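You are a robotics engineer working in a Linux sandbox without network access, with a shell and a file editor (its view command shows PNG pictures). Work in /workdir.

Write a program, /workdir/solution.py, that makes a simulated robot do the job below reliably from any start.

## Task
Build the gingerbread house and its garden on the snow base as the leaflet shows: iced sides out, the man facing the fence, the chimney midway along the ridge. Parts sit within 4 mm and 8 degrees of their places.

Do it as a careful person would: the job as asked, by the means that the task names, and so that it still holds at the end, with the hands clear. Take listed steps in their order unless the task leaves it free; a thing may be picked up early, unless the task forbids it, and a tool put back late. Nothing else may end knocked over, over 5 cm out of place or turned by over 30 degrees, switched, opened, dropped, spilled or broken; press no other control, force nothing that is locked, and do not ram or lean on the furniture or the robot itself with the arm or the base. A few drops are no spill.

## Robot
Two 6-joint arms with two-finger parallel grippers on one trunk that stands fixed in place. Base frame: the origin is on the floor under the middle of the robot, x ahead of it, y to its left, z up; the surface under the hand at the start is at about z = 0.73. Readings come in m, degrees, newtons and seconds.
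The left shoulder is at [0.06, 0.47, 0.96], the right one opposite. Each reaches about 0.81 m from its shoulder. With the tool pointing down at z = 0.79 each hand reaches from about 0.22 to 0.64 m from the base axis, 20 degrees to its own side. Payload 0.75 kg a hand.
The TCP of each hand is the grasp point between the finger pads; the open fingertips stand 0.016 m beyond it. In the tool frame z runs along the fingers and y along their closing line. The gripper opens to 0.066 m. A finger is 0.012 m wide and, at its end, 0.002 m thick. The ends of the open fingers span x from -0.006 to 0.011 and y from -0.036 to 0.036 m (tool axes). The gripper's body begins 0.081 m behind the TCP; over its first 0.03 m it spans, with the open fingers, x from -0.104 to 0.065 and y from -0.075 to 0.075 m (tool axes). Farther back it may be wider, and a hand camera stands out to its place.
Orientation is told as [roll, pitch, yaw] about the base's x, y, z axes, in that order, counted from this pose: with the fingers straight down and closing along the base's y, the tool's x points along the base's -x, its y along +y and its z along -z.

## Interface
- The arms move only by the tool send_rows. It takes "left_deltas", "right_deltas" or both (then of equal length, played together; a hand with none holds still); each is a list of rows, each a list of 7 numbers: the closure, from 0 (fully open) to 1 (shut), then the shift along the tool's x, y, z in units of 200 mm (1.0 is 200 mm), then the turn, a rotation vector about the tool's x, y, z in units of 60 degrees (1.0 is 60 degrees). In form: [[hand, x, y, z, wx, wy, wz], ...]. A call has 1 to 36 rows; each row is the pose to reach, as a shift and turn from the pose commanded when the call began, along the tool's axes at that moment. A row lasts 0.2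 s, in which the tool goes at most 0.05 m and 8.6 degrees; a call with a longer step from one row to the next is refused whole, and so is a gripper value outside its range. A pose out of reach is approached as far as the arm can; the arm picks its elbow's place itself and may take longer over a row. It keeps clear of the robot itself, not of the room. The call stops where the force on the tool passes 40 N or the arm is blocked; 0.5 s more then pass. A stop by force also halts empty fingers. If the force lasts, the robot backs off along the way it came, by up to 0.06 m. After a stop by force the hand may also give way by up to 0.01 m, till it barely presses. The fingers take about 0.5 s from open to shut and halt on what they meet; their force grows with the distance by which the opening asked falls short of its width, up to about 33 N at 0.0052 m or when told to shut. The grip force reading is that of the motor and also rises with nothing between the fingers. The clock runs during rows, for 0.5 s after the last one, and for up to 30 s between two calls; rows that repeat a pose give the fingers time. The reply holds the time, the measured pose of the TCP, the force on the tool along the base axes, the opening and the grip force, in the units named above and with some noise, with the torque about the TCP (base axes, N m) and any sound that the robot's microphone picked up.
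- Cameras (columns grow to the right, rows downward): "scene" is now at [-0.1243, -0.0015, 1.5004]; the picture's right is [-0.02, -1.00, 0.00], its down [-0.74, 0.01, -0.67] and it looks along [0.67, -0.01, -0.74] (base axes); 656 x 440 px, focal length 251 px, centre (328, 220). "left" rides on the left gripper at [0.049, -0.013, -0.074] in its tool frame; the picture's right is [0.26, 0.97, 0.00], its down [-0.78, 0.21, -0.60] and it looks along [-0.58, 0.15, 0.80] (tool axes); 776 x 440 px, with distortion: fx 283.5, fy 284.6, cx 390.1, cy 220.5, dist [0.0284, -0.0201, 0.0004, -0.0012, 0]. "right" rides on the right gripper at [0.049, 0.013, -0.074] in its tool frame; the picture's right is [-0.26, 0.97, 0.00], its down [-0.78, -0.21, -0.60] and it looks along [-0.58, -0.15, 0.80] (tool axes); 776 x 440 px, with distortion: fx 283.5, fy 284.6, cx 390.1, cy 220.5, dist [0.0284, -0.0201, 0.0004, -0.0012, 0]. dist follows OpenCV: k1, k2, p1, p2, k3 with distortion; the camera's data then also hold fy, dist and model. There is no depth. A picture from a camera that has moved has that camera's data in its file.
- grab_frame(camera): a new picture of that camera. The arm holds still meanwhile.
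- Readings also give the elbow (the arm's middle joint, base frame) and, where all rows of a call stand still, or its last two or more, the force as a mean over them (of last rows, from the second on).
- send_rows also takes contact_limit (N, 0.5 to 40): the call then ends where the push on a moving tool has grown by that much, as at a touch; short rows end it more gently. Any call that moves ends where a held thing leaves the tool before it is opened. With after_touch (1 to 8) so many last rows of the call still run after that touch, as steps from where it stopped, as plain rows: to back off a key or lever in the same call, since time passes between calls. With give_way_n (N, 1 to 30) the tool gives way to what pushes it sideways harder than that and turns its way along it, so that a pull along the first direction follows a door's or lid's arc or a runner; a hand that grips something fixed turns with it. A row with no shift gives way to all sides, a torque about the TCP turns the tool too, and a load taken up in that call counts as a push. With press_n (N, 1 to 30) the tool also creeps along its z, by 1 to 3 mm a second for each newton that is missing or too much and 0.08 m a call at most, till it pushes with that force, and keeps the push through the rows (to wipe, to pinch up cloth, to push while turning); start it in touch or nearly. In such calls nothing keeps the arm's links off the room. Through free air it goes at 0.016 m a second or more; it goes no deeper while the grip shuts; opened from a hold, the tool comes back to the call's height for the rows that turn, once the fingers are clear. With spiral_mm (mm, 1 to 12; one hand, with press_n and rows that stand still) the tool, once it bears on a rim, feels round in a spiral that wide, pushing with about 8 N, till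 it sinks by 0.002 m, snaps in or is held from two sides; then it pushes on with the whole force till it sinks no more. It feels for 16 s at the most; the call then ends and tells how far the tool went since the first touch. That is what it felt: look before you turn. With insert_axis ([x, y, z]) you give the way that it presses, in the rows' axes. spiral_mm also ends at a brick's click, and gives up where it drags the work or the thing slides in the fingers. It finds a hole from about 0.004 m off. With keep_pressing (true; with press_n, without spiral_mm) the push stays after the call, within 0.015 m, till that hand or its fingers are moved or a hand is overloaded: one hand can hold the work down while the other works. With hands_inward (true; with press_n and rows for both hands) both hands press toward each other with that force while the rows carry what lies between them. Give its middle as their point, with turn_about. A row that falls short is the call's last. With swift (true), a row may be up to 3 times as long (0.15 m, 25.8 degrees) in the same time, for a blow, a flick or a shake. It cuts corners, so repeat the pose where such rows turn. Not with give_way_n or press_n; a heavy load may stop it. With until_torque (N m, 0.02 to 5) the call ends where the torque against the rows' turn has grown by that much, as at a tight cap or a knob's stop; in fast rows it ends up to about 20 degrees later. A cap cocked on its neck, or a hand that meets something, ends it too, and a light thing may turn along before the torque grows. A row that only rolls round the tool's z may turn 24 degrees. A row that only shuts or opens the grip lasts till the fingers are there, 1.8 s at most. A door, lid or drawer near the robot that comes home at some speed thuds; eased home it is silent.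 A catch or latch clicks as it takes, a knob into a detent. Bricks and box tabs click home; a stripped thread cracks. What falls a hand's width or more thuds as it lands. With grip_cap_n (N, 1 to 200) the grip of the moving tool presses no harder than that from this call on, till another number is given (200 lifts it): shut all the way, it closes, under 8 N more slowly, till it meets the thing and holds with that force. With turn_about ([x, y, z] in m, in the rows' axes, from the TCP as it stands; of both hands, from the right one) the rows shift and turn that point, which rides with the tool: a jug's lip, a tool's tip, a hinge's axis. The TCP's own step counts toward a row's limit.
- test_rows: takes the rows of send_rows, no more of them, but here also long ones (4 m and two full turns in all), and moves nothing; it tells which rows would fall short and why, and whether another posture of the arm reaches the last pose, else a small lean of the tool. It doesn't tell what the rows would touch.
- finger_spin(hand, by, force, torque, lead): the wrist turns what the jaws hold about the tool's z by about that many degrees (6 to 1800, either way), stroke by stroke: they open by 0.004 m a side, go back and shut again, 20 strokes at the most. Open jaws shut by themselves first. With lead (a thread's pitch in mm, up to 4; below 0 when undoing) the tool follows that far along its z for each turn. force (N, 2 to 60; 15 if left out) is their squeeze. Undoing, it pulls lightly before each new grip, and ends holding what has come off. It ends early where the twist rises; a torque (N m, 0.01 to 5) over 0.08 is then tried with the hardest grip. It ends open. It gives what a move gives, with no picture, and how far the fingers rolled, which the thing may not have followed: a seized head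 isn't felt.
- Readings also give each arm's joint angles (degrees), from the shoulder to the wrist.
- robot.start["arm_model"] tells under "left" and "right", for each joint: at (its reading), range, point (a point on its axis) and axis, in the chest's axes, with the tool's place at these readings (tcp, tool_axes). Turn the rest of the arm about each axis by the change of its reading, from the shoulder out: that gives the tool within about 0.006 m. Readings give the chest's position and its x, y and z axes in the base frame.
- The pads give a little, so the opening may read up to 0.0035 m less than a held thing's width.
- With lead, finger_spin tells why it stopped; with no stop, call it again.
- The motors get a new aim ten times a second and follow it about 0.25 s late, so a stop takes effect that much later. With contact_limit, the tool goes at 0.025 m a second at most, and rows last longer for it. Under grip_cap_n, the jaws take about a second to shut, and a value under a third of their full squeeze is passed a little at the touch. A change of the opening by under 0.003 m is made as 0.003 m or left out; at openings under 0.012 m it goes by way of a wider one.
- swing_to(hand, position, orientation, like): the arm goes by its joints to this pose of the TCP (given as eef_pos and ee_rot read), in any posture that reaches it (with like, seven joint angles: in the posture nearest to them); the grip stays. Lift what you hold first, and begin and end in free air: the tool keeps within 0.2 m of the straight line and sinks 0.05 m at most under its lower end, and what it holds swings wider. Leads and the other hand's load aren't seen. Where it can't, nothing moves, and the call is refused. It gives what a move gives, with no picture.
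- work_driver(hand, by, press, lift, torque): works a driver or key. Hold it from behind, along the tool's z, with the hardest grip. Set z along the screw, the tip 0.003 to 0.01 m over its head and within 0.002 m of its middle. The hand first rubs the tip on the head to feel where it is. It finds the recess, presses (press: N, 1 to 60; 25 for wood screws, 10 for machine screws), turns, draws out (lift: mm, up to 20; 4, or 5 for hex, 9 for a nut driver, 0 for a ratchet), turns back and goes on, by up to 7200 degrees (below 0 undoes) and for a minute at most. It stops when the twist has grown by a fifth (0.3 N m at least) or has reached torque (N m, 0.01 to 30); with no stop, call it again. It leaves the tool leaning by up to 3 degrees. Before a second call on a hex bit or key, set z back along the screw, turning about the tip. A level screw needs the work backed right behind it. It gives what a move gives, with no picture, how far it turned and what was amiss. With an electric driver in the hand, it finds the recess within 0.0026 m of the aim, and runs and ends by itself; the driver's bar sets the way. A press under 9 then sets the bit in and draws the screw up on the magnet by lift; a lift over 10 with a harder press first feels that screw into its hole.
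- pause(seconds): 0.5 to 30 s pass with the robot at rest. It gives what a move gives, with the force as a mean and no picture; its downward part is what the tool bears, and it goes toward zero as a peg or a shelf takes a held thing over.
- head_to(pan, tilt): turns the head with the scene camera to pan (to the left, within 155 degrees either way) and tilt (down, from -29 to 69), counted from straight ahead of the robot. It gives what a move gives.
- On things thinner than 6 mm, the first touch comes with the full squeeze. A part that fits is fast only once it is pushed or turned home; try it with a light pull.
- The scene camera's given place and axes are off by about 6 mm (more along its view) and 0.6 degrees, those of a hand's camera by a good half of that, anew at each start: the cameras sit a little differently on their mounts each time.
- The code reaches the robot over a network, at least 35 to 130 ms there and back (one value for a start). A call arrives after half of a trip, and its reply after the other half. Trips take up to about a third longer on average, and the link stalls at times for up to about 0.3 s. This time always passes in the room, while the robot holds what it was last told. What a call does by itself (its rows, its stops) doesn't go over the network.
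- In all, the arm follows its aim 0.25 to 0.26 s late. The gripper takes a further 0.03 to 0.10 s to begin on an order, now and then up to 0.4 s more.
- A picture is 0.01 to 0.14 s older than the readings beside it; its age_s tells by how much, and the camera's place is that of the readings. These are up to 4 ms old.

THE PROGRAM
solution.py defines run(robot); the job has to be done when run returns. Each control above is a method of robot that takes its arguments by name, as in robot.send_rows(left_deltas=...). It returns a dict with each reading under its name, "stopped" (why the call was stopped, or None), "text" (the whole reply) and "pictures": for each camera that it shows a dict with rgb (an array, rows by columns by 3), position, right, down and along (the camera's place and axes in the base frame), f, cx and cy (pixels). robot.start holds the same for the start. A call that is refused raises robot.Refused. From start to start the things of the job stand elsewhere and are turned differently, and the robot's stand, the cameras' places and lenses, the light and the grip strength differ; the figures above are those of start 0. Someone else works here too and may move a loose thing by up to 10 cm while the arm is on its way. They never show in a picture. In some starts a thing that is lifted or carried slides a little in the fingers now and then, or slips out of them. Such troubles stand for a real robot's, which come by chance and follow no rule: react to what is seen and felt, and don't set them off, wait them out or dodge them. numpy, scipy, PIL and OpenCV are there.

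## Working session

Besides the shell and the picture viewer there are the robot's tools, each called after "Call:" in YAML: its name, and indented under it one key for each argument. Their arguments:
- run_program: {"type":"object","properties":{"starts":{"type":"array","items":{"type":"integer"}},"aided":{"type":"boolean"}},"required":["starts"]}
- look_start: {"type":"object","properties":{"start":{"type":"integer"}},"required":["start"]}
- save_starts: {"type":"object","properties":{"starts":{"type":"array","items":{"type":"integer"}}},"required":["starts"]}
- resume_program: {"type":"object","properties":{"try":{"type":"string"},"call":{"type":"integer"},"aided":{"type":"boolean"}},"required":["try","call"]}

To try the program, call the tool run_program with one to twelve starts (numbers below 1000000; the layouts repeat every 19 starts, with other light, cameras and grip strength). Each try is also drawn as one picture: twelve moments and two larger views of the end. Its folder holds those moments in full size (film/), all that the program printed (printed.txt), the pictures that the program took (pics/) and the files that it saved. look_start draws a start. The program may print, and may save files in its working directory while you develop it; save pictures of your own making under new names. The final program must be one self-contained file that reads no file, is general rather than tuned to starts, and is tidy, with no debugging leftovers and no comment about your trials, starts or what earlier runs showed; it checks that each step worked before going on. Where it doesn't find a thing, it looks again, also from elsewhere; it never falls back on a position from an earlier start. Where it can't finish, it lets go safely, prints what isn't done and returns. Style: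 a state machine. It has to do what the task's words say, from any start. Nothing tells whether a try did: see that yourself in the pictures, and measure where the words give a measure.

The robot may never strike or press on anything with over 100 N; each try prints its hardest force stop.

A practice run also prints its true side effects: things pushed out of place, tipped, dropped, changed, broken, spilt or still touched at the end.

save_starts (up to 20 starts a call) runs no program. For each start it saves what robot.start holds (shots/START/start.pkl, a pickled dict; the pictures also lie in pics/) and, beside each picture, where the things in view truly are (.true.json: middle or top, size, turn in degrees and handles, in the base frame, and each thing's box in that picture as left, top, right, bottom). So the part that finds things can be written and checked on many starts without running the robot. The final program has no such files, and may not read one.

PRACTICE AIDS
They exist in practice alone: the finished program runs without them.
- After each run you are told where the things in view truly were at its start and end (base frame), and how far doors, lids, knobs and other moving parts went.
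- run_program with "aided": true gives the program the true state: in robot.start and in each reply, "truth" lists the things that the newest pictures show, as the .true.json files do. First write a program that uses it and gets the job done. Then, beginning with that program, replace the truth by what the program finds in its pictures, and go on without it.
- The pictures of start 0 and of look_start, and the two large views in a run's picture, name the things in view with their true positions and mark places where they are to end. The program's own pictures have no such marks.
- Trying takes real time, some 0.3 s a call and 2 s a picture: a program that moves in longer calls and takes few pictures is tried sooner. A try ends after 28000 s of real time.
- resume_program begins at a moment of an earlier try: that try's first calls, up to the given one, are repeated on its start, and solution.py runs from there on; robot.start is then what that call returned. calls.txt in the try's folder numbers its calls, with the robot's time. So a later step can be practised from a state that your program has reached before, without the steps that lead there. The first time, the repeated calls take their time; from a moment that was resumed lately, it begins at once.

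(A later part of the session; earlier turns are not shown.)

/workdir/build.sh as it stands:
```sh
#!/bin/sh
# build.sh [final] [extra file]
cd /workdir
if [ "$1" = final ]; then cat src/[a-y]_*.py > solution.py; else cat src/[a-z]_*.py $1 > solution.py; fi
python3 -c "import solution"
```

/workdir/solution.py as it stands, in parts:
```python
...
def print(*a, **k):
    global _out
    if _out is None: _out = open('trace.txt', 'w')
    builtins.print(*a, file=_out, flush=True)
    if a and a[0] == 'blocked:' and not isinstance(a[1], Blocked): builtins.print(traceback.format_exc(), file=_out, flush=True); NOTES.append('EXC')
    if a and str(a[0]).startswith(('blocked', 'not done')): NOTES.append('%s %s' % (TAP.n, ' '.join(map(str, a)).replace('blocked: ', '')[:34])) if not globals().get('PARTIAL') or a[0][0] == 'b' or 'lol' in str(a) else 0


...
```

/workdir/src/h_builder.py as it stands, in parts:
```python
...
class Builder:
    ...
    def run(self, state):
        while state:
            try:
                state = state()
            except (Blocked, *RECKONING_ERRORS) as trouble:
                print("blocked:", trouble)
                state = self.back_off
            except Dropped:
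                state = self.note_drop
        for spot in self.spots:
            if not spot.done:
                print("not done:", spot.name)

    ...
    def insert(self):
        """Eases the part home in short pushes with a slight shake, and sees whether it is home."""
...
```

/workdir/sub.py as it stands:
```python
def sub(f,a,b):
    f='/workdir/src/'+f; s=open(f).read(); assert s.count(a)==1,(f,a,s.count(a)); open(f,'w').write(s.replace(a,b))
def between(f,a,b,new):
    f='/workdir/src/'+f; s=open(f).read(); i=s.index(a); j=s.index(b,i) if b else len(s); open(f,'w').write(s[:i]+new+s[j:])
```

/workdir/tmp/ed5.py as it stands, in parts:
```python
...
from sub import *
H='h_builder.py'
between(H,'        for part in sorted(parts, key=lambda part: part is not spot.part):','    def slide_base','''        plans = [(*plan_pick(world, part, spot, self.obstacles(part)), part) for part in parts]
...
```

```bash
cd /workdir; cat fin.py; python3 fin.py 058; for s in runs/058_*; do echo $s; grep "RESULT.*lolli\|snug" $s/trace.txt | cut -c1-170; done; grep -n "class Spot" -A62 src/g_planning.py
```

```text
import sys,glob,re,numpy as np
for d in sorted(glob.glob(f'runs/{sys.argv[1]}_start*')):
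    T=open(d+'/trace.txt').read(); worst=[]
    for m in re.finditer(r'FINAL (.*?) \[(.*)\]',T):
        e=np.array(m[2].split(),float)
        if np.linalg.norm(e[:3])<60: worst.append((round(np.linalg.norm(e[:3]),1),m[1][:12],round(max(abs(e[3]),abs(e[4]-45*('roof' in m[1]))),0)))
    r=re.findall(r'    errors (.*)',T); lol=[x[1:] for x in eval(r[-1]) if 'lol' in x[0]] if r else None
    print(d[9:],'dist',max(worst)[:2],'ang',max((w[2],w[1]) for w in worst),'lol',lol)
start216 dist (np.float64(3.0), 'left roof pa') ang (np.float64(1.0), 'man') lol [(0.6, 0.2), (0.7, 0.3)]
start304 dist (np.float64(3.0), 'left roof pa') ang (np.float64(1.0), 'right pointe') lol [(0.7, 0.5), (0.8, 0.4)]
start316 dist (np.float64(2.2), 'left roof pa') ang (np.float64(2.0), 'left forked ') lol [(0.5, 1.0), (0.9, 0.3)]
start317 dist (np.float64(2.8), 'left roof pa') ang (np.float64(1.0), 'left pointed') lol [(1.0, 2.2), (0.6, 0.2)]
start318 dist (np.float64(2.5), 'left roof pa') ang (np.float64(1.0), 'left pointed') lol [(1.0, 0.4), (0.9, 0.1)]
start319 dist (np.float64(2.6), 'right pointe') ang (np.float64(0.0), 'right wall') lol [(1.2, 0.1), (1.6, 1.5)]
start320 dist (np.float64(3.0), 'left roof pa') ang (np.float64(1.0), 'left pointed') lol [(0.7, 0.8), (1.1, 0.1)]
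start321 dist (np.float64(2.3), 'left roof pa') ang (np.float64(1.0), 'right wall') lol [(2.4, 4.5), (0.9, 0.3)]
start322 dist (np.float64(3.2), 'left roof pa') ang (np.float64(1.0), 'man') lol [(0.7, 0.4), (1.2, 2.1)]
start323 dist (np.float64(2.4), 'left roof pa') ang (np.float64(2.0), 'left pointed') lol [(0.8, 0.4), (0.8, 0.2)]
start324 dist (np.float64(3.2), 'left roof pa') ang (np.float64(0.0), 'right wall') lol [(0.9, 0.1), (1.3, 0.4)]
start325 dist (np.float64(3.0), 'left roof pa') ang (np.float64(1.0), 'right pointe') lol [(0.9, 0.2), (1.2, 0.4)]
runs/058_start216
      snug ball [-0.1  0.   1.2] tip [-0.9  0.3] hop [0.  0.8 1.8] x [-0.  -0.9] bias [0. 0.]
    RESULT right lollipop True jams 0 [0.6 0.4] [-0.2  0.4  0.4] true [-1.   1.2  0.6  0.   0. ]
      snug ball [-0.1  0.4  0.8] tip [-0.4  0.4] hop [-1.3  0.4  1. ] x [-0.  -0.9] bias [0. 0.]
    RESULT left lollipop True jams 0 [0.6 0.5] [-0.1  0.6  0.2] true None
runs/058_start304
      snug ball [1.1 0.  2.1] tip [-0.9  0.4] hop [-2.2  0.6  0.1] x [-0.  -0.8] bias [0. 0.]
    RESULT right lollipop False jams 0 [5.2 8.9] [ 2.2 -4.6  0.5] true [ 1.4 -3.3  0.6  0.   9. ]
      snug ball [0.4 0.2 1. ] tip [ 0.2 -0.2] hop [ 0.4  0.3 -0.3] x [-0.  -0.9] bias [-0.1  0.3]
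    RESULT right lollipop False jams 0 [3.7 6.4] [0.1 3.6 0.6] true [ 0.1  4.7  0.6 -0.   7. ]
      snug ball [0.3 0.1 2.1] tip [-0.1 -0. ] hop [-0.4  0.5  0.1] x [-0.  -0.8] bias [-0.1 -0.1]
    RESULT right lollipop True jams 0 [0.8 0.2] [-0.3  0.1  0.7] true [-1.   1.2  0.6 -0.   0. ]
      snug ball [-1.3 -0.1  0.6] tip [0.4 0.1] hop [-0.2 -0.5 -0.1] x [ 0.  -0.9] bias [0. 0.]
    RESULT left lollipop False jams 0 [3.4 6.3] [-3.3 -0.5  0.3] true [-3.6 -2.1  0.6 -0.   7. ]
      snug ball [ 0.2 -0.1  1.1] tip [-0.  0.] hop [-1.7  0.4 -2.4] x [-1.  -0.3] bias [0.3 0.1]
    RESULT left lollipop True jams 0 [0.7 0.4] [ 0.4 -0.   0.6] true None
runs/058_start316
      snug ball [-0.  -0.2  1.2] tip [-0.4 -0.5] hop [0.  0.3 0.3] x [-0.  -0.9] bias [0. 0.]
    RESULT right lollipop True jams 0 [0.6 1.4] [0.3 0.1 0.5] true [ 0.3 -0.7  0.6  0.   1. ]
      snug ball [0.6 0.5 0.7] tip [0.1 0.2] hop [-0.2 -0.1 -0.1] x [-0.6 -0.5] bias [0. 0.]
    RESULT left lollipop True jams 0 [0.7 0.5] [-0.2  0.4  0.6] true None
runs/058_start317
      snug ball [ 1.1 -0.3  3.4] tip [-0.3 -0.6] hop [-3.2 -0.3 -0. ] x [-0.  -0.9] bias [0. 0.]
    RESULT right lollipop False jams 0 [4.8 8. ] [ 1.7 -4.5  0.5] true [ 0.7 -3.6  0.6 -0.   8. ]
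      snug ball [-0.2  0.5  1.8] tip [-0.8  0.3] hop [-0.5  0.   0.2] x [-0.  -0.9] bias [-0.1  0.3]
    RESULT right lollipop True jams 0 [0.8 0.1] [-0.5 -0.2  0.6] true [-1.1  0.1  0.6 -0.   0. ]
      snug ball [ 0.2 -0.2  0.6] tip [-0.1 -0.2] hop [-0.2  0.4  1.5] x [-0.  -0.9] bias [0. 0.]
    RESULT left lollipop True jams 0 [0.7 0.5] [0.5 0.  0.5] true None
runs/058_start318
      snug ball [-2.1  0.6  0.7] tip [-4.6  3. ] hop [ 0.1  0.  -0.8] x [-0.1 -0.9] bias [0. 0.]
    RESULT right lollipop False jams 0 [3.6 6.5] [-3.2 -1.4  0.5] true [-2.6 -0.3  0.6 -0.   7. ]
      snug ball [ 0.1 -0.4  1.2] tip [-0.4 -0.3] hop [0.1 0.2 0.3] x [-0.  -0.9] bias [0.3 0.1]
    RESULT right lollipop False jams 0 [ 6.  10.1] [-4.   4.4  0.4] true None
      snug ball [ 0.9 -0.   1.9] tip [ 0.  -0.4] hop [-0.3  0.6  0.7] x [ 0.3 -0.6] bias [ 0.4 -0.1]
    RESULT right lollipop True jams 0 [0.8 0.4] [0.1 0.1 0.8] true [-0.2  1.5  0.6 -0.   0. ]
      snug ball [ 0.4 -0.2  1.6] tip [-0.8 -1.5] hop [-0.1 -1.9 -0.5] x [-0.5  0.7] bias [0. 0.]
    RESULT left lollipop True jams 0 [0.6 0.2] [0.2 0.1 0.5] true [-0.2  0.3  0.6 -0.   1. ]
runs/058_start319
      snug ball [0.3 0.3 1.9] tip [-0.3  0.3] hop [ 0.2  0.1 -1.3] x [-0.  -0.9] bias [0. 0.]
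    RESULT right lollipop False jams 0 [3.2 5.9] [0.2 3.1 0.7] true [0.8 3.6 0.6 0.  7. ]
      snug ball [-0.1 -0.7  1.9] tip [-0.5 -1.2] hop [ 0.  -1.5 -2.7] x [ 0.4 -0.7] bias [-0.1 -0.3]
    RESULT right lollipop False jams 0 [3.8 6.8] [ 3.2 -2.   0.7] true [ 3.1 -1.   0.6  0.   7. ]
      snug ball [-0.3  0.3  3.8] tip [-0.8  0.2] hop [-0.2 -0.1 -0. ] x [-0.  -0.9] bias [-0.3 -0.1]
    RESULT right lollipop True jams 0 [0.9 0.4] [-0.5  0.2  0.8] true [-0.2  1.5  0.6  0.   1. ]
      snug ball [-0.3 -0.5  2.6] tip [ 0.4 -0.8] hop [ 0.6  1.5 -0. ] x [ 0.  -0.9] bias [0. 0.]
    RESULT left lollipop False jams 0 [5.6 9.9] [-3.  -4.7  0.5] true None
      snug ball [0.2 0.1 1.8] tip [0.2 0.2] hop [-0.2 -0.1  0. ] x [-1.  -0.2] bias [0.2 0.2]
    RESULT left lollipop True jams 0 [1.5 1.5] [ 1.4 -0.1  0.5] true None
runs/058_start320
      snug ball [-0.5  0.1  1.6] tip [-0.1 -0.1] hop [1.3 1.3 0.7] x [ 0.  -0.9] bias [0. 0.]
    RESULT right lollipop True jams 0 [0.6 0.6] [0.3 0.1 0.5] true [-0.2  1.9  0.6  0.   0. ]
      snug ball [ 0.1 -0.4  1.9] tip [-0.1  0.5] hop [0.2 1.6 0.1] x [-1.  0.] bias [0. 0.]
    RESULT left lollipop False jams 0 [4.  7.2] [-2.  -3.4  0.4] true None
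      snug ball [0.1 0.1 1. ] tip [0.  0.3] hop [ 0.1 -0.   0.1] x [-1.  -0.3] bias [0.2 0.3]
    RESULT left lollipop True jams 0 [1.1 0.7] [0.9 0.4 0.4] true None
runs/058_start321
      snug ball [-0.3  0.   1.2] tip [-0.7  0. ] hop [-0.1 -0.1 -0. ] x [-1.   0.3] bias [0. 0.]
    RESULT left lollipop False jams 0 [0.8 0.6] [ 0.6 -0.2  0.5] true [ 0.6  0.4  0.6 -0.   0. ]
      snug ball [-0.   0.   1.7] tip [-0.5 -0.7] hop [ 0.2 -0.5 -0.9] x [ 0.3 -0.6] bias [0. 0.]
    RESULT right lollipop False jams 0 [4.  7.2] [ 1.7 -3.6  0.7] true [ 1.5 -2.9  0.6  0.   7. ]
      snug ball [-0.2  0.2  1.4] tip [-0.9  0.3] hop [-0.9 -0.   0. ] x [-0.  -0.9] bias [-0.1  0.3]
    RESULT right lollipop True jams 0 [1.3 1.3] [-0.4  1.1  0.4] true [-0.9  1.6  0.6  0.   1. ]
      snug ball [0.  0.4 1.8] tip [0.5 0.8] hop [-0.4  3.8 -0.4] x [-0.6 -0.5] bias [0. 0.]
    RESULT left lollipop False jams 0 [3.4 6.4] [-1.4 -3.1  0.5] true [-1.2 -3.7  0.6  0.   7. ]
      snug ball [0.1 0.1 0.1] tip [-0.3  0.2] hop [0.2 0.2 0.1] x [-1.  -0.3] bias [0.1 0.3]
    RESULT left lollipop True jams 0 [0.8 0.2] [0.6 0.3 0.5] true [ 0.6  0.4  0.6 -0.   0. ]
runs/058_start322
      snug ball [-0.2  0.4  4.5] tip [-0.6  0. ] hop [ 0.4  0.9 -0.1] x [-0.  -0.9] bias [0. 0.]
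    RESULT right lollipop True jams 0 [0.8 0.4] [-0.4 -0.3  0.6] true [-0.4  0.1  0.6  0.   0. ]
      snug ball [ 0.1 -0.1  0.7] tip [ 0.2 -0.3] hop [-0.2  0.   0.1] x [-0.  -0.9] bias [0. 0.]
    RESULT left lollipop True jams 0 [1.2 2.1] [ 0.4 -1.1  0.4] true None
runs/058_start323
      snug ball [-0.3 -0.   0.9] tip [-0.2 -0.1] hop [ 0.  -0.5 -0.8] x [ 0.  -0.9] bias [0. 0.]
    RESULT right lollipop False jams 0 [3.2 5.4] [-3.1  0.6  0.5] true [-3.2  0.7  0.6  0.   6. ]
      snug ball [ 0.6 -0.6  2.1] tip [ 0.1 -0.6] hop [0.2 0.6 0.6] x [ 0.3 -0.5] bias [ 0.3 -0.1]
    RESULT right lollipop False jams 0 [2.9 5.8] [2.8 0.1 0.4] true [3.2 0.8 0.6 0.  6. ]
      snug ball [ 0.3 -0.1  1. ] tip [-0.9  0.1] hop [-0.9 -0.1  0.5] x [ 0.4 -0.7] bias [-0.1 -0.1]
    RESULT right lollipop True jams 0 [0.9 0.5] [-0.7 -0.1  0.6] true [-0.3  0.5  0.6  0.   1. ]
      snug ball [ 0.2 -0.3  1.9] tip [ 0.8 -0. ] hop [-0.4 -0.6  0.2] x [ 0.  -0.9] bias [0. 0.]
    RESULT left lollipop False jams 0 [ 5.4 10.1] [-3.  -4.5  0.4] true None
      snug ball [0.1 0.1 1. ] tip [-0.1  0.3] hop [0.5 1.4 0.2] x [-1.  -0.3] bias [0.2 0.2]
    RESULT left lollipop True jams 0 [0.5 0.7] [0.3 0.  0.4] true None
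runs/058_start324
      snug ball [ 0.2 -0.2  1.6] tip [-1.1 -2.1] hop [-1.1 -0.8 -1.3] x [-0.6  0.5] bias [0. 0.]
    RESULT left lollipop False jams 0 [0.7 1.2] [ 0.3 -0.6  0.4] true [-0.5  0.4  0.6 -0.   0. ]
      snug ball [ 0.4 -0.3  0.9] tip [-0.8  0.6] hop [-7.9  0.9 -0.5] x [ 0.2 -0.6] bias [0. 0.]
    RESULT right lollipop False jams 0 [4.4 7.4] [-2.3  3.7  0.5] true [-2.2  2.8  0.6  0.   8. ]
      snug ball [ 0.3 -0.2  1.6] tip [0.6 0.6] hop [ 0.  -0.2 -0.1] x [ 0.  -0.8] bias [ 0.2 -0.3]
    RESULT right lollipop False jams 0 [4.3 7.9] [-2.3 -3.6  0.4] true [-2.2 -3.6  0.6 -0.   8. ]
      snug ball [ 0.2 -0.   1. ] tip [-0.5 -0.2] hop [0.5 1.4 1.1] x [-0.  -0.8] bias [0.3 0. ]
    RESULT right lollipop False jams 0 [3.9 6.6] [1.7 3.4 0.5] true [ 1.4  3.1  0.6 -0.   7. ]
      snug ball [ 0.6 -0.5  3.2] tip [-0.3 -0.3] hop [0.3 1.1 0.8] x [-0.  -0.8] bias [ 0.1 -0.2]
    RESULT right lollipop True jams 0 [0.7 0.2] [-0.2  0.4  0.5] true [-0.3  0.5  0.6 -0.   0. ]
      snug ball [-0.6  0.4  2.6] tip [-2.3 -2.8] hop [-0.3 -4.5  0. ] x [-0.6  0.5] bias [0. 0.]
    RESULT left lollipop False jams 0 [4.5 8. ] [-1.6  4.2  0.5] true None
      snug ball [-0.5 -0.5  0.2] tip [-0.9 -0.5] hop [-0.2  0.2 -0.3] x [-1.  -0.3] bias [ 0.1 -0.3]
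    RESULT left lollipop False jams 0 [3.7 6.2] [3.  2.1 0.5] true None
      snug ball [-0.2 -1.   1.3] tip [-1.4 -0.3] hop [-0.2 -4.8 -0.2] x [-0.8  0.4] bias [-0.2 -0.4]
    RESULT left lollipop False jams 0 [3.6 6.3] [-0.9 -3.5  0.4] true [-1.6 -3.   0.6 -0.   7. ]
      snug ball [-0.1 -0.2  1.4] tip [-0.4  1. ] hop [1.  2.8 0.2] x [-1.  -0.2] bias [-0.1 -0. ]
    RESULT left lollipop True jams 0 [0.9 0.5] [0.6 0.5 0.5] true None
runs/058_start325
      snug ball [ 0.2 -0.3  0.3] tip [ 0.  -0.6] hop [0.  0.  0.2] x [-0.  -0.9] bias [0. 0.]
    RESULT right lollipop True jams 0 [0.8 1.1] [-0.3 -0.6  0.6] true None
      snug ball [-0.4 -0.2  1.2] tip [-1.  -0.2] hop [ 0.9 -1.  -2.3] x [ 0.  -0.7] bias [0. 0.]
    RESULT left lollipop False jams 0 [5.  8.6] [3.1 3.9 0.5] true [ 3.   3.8  0.6 -0.   9. ]
      snug ball [-0.4 -0.2  1. ] tip [-0.8 -0.5] hop [ 0.3 -0.5  0. ] x [-1.  -0.3] bias [-0.2 -0.2]
    RESULT left lollipop False jams 0 [3.8 5.9] [1.1 3.5 0.6] true [ 1.6  3.9  0.6 -0.   7. ]
      snug ball [-0.9 -0.2  1.4] tip [-1.3 -0.5] hop [ 0.7 -0.5 -0.2] x [-1. -0.] bias [-0.2 -0.5]
    RESULT left lollipop False jams 0 [ 5.8 10.7] [-3.8  4.3  0.6] true [-3.4  3.6  0.6 -0.  11. ]
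      snug ball [-0.4 -0.7  1.2] tip [-0.2  0. ] hop [1.9 0.5 0.3] x [-1.  -0.2] bias [ 0.  -0.6]
    RESULT left lollipop True jams 0 [0.9 0.3] [0.5 0.5 0.6] true [-0.2 -0.2  0.6  0.   0. ]
      snug ball [0.5 0.1 6. ] tip [-2.1 -0.1] hop [-7.2  0.2 -0. ] x [ 0.3 -0.6] bias [0. 0.]
    RESULT right lollipop False jams 0 [3.8 7.1] [ 1.7 -3.4  0.3] true [ 0.8 -2.5  0.6  0.   7. ]
      snug ball [0.1 0.8 0.8] tip [-0.9  0.5] hop [ 0.8 -0.2 -0.3] x [-0.  -0.9] bias [-0.1  0.3]
    RESULT right lollipop True jams 0 [0.5 0.2] [-0.4  0.1  0.3] true None
125:class Spot:
126-    """Where a part goes and how it is held on its way there.
127-
128-    It comes in along its own `way` from `hover` mm off, and its point `lead` engages over the last
129-    `depth` mm. The finger tips hold it `grip` mm above its foot. It fits onto its `mates`, and it
130-    is let go in the pose `let_go` so that the fingers clear the parts that stand `close`. One hand
131-    may put it in one of the `stopovers` for the other to take it from there.
132-    """
133-
134-    def __init__(self, name, kind, local, hand, grip, depth=11.0, hover=28.0, way=-Y, lead=(0, -11, 0), mates=(),
135-                 spins=(0,)):
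136-        self.name, self.kind, self.local, self.hand, self.grip = name, kind, local, hand, grip
137-        self.depth, self.hover, self.way, self.lead = depth, hover, way, np.array(lead, float)
138-        self.mates, self.spins, self.close, self.stopovers, self.let_go = mates, spins, (), (), np.eye(4)
139-        self.slant, self.most_tries = {"roof": (3.0, 7), "lollipop": (4.2, 22)}.get(kind, (6.0, 7))
140-        self.part, self.done, self.tries = None, False, 0
141-
142-    def ready(self):
143-        return all(mate.done for mate in self.mates)
144-
145-    def variants(self):
146-        """The poses that look alike."""
147-        return [self.local @ turn(self.way, angle) for angle in self.spins]
148-
149-    def nearest(self, local):
150-        return min(self.variants(), key=lambda variant: gap(variant, local)[1])
151-
152-    def short(self, variant, back):
153-        """A variant's pose so far back from where it is let go."""
154-        return self.local @ shift(*-self.way * back) @ self.let_go @ inverse(self.local) @ variant
155-
156-    def drift(self):
157-        """How far the parts that it fits onto stand beside their places, where it meets them."""
158-        point = carry(self.local, self.lead)
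159-        drifts = [carry(mate.part.local @ inverse(mate.nearest(mate.part.local)), point) - point
160-                  for mate in self.mates]
161-        return np.mean(drifts or [np.zeros(3)], axis=0) * (1, 1, 0)
162-
163-    def error(self, part, base):
164-        """The distance and angle by which a part is out of this place."""
165-        local = inverse(base.world()) @ part.world()
166-        twist = to_twist(inverse(self.nearest(local) @ shift(*part.middle)) @ local @ shift(*part.middle))
167-        if self.kind == "lollipop":
168-            twist[5] = 0
169-        return np.linalg.norm(twist[:3]), np.degrees(np.linalg.norm(twist[3:]))
170-
171-    def holds(self, part, base, leeway=0.0):
172-        """Whether a part sits well in this place, with so many mm and degrees more allowed."""
173-        distance, angle = self.error(part, base)
174-        return distance < 3.2 + leeway and angle < self.slant + leeway
175-
176-
177-SIDES = {-1: "left", 1: "right"}
178-
179-
180-def house():
181-    """The places of the house's parts, in the order of the leaflet's steps."""
182-    walls = [Spot(f"{side} wall", "wall", standing(45 * s, 35, 0, 90 * s), "left", 44) for s, side in SIDES.items()]
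183-    gables = [Spot(kind, kind, standing(0, y, 0, yaw), "left", 92, depth=33.0, hover=76.0, lead=(0, 16, 0), mates=walls)
184-              for kind, y, yaw in (("back gable", 75, 180), ("front gable", -5, 0))]
185-    roofs = [Spot(f"{SIDES[s]} roof panel", "roof", on_slope(s), "left", grip, depth=10.0, way=-Z, lead=(0, 45, -3),
186-                  mates=gables) for s, grip in ((-1, 74), (1, 80))]
187-    roofs[1].close, roofs[1].let_go = roofs[:1], turn_about((0, 10, -3), X, 6.5)
```

```bash
cd /workdir && grep -h "FINAL.*roof" runs/058_*/trace.txt | sort; cat > tmp/e.py <<'EOF'
import sys; sys.path.insert(0,'/workdir')
from sub import sub
sub('h_builder.py','''            except Dropped:
                state = self.note_drop''','''            except Dropped:
                print("dropped:", self.part.name)
                state = self.note_drop''')
EOF
python3 tmp/e.py; ./build.sh final; cp solution.py old/final_059.py; rm -rf old/src_059; cp -r src old/src_059; diff old/final_056.py solution.py; ls runs/058_start324/film
```

```text
FINAL left roof panel [-1.5  1.5 -0.6  0.  45. ]
FINAL left roof panel [-1.5  1.5 -0.6  0.  45. ]
FINAL left roof panel [-2.   0.9 -0.6 -1.  45. ]
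FINAL left roof panel [-2.1  0.9 -0.6 -1.  45. ]
FINAL left roof panel [-2.1  2.3 -0.6  0.  45. ]
FINAL left roof panel [-2.4 -0.5 -0.6  0.  45. ]
FINAL left roof panel [-2.7  0.2 -0.6  0.  45. ]
FINAL left roof panel [-2.7  1.6 -0.6  0.  45. ]
FINAL left roof panel [-2.9  0.2 -0.6  0.  45. ]
FINAL left roof panel [-2.9  0.2 -0.6  0.  45. ]
FINAL left roof panel [-2.9  0.2 -0.6  0.  45. ]
FINAL left roof panel [-2.9  0.2 -0.6  0.  45. ]
FINAL right roof panel [ 0.2 -1.8 -0.6  0.  45. ]
FINAL right roof panel [ 0.3 -0.3 -0.6  0.  45. ]
FINAL right roof panel [ 0.3 -0.3 -0.6  0.  45. ]
FINAL right roof panel [ 0.3 -0.3 -0.6  0.  45. ]
FINAL right roof panel [ 0.9 -0.9 -0.6  0.  45. ]
FINAL right roof panel [ 0.9 -0.9 -0.6  0.  45. ]
FINAL right roof panel [ 0.9 -1.1 -0.6  0.  45. ]
FINAL right roof panel [ 0.9 -1.1 -0.6 -1.  45. ]
FINAL right roof panel [ 1.1  0.2 -0.6 -1.  45. ]
FINAL right roof panel [ 1.1  0.4 -0.6  0.  45. ]
FINAL right roof panel [ 1.1  0.5 -0.6  0.  45. ]
FINAL right roof panel [ 1.7 -0.3 -0.6  0.  45. ]
1157a1158,1164
> def stated_mount(hand):
>     """Where the robot says that a hand's camera sits: the usual place, but for what exceeds the readings' noise."""
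>     usual = camera_mount(hand.name)
>     offset = to_twist(inverse(forward(hand.name, hand.joints.read) @ usual) @ hand.view.stated)
>     return usual @ from_twist(offset * (np.abs(offset) > np.repeat([0.7, np.radians(0.35)], 3)))
> 
> 
1193a1201
>         self.mounts = {name: stated_mount(hand) for name, hand in world.hands.items()}
1335c1343
<         read = backward(hand.name, hand.view.stated @ inverse(camera_mount(hand.name)))
---
>         read = backward(hand.name, hand.view.stated @ inverse(self.mounts[hand.name]))
1949c1957
<         self.seat = self.level = self.point[2]
---
>         self.name, self.seat, self.level = (hand.name, *self.point), self.point[2], self.point[2]
1991,1992c1999,2000
< def plan_slide(world, goal, spots):
<     """A path of the base toward a goal, as far as two pins can take it, and those pins."""
---
> def plan_slide(world, goal, spots, misses):
>     """A path of the base toward a goal, as far as two pins can take it, and those pins; it shuns any that missed."""
2024c2032
<                 options.append((cost, path, (a, b)))
---
>                 options.append((cost + 8 * (misses[a.name] + misses[b.name]), path, (a, b)))
2056c2064
<         self.world, self.spots, self.attempts = World(), house() + garden(), Counter()
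---
>         self.world, self.spots, self.attempts, self.misses = World(), house() + garden(), Counter(), Counter()
2068a2077
>                 print("dropped:", self.part.name)
2173a2183
>         self.misses[pin.name] += 1
2303c2313
<         path, pins = plan_slide(world, stage(world, self.spot.hand), self.spots)
---
>         path, pins = plan_slide(world, stage(world, self.spot.hand), self.spots, self.misses)
00_0s.png
01_78s.png
02_123s.png
03_235s.png
04_431s.png
05_596s.png
06_702s.png
07_880s.png
08_1038s.png
09_1237s.png
10_1330s.png
11_1431s.png
```

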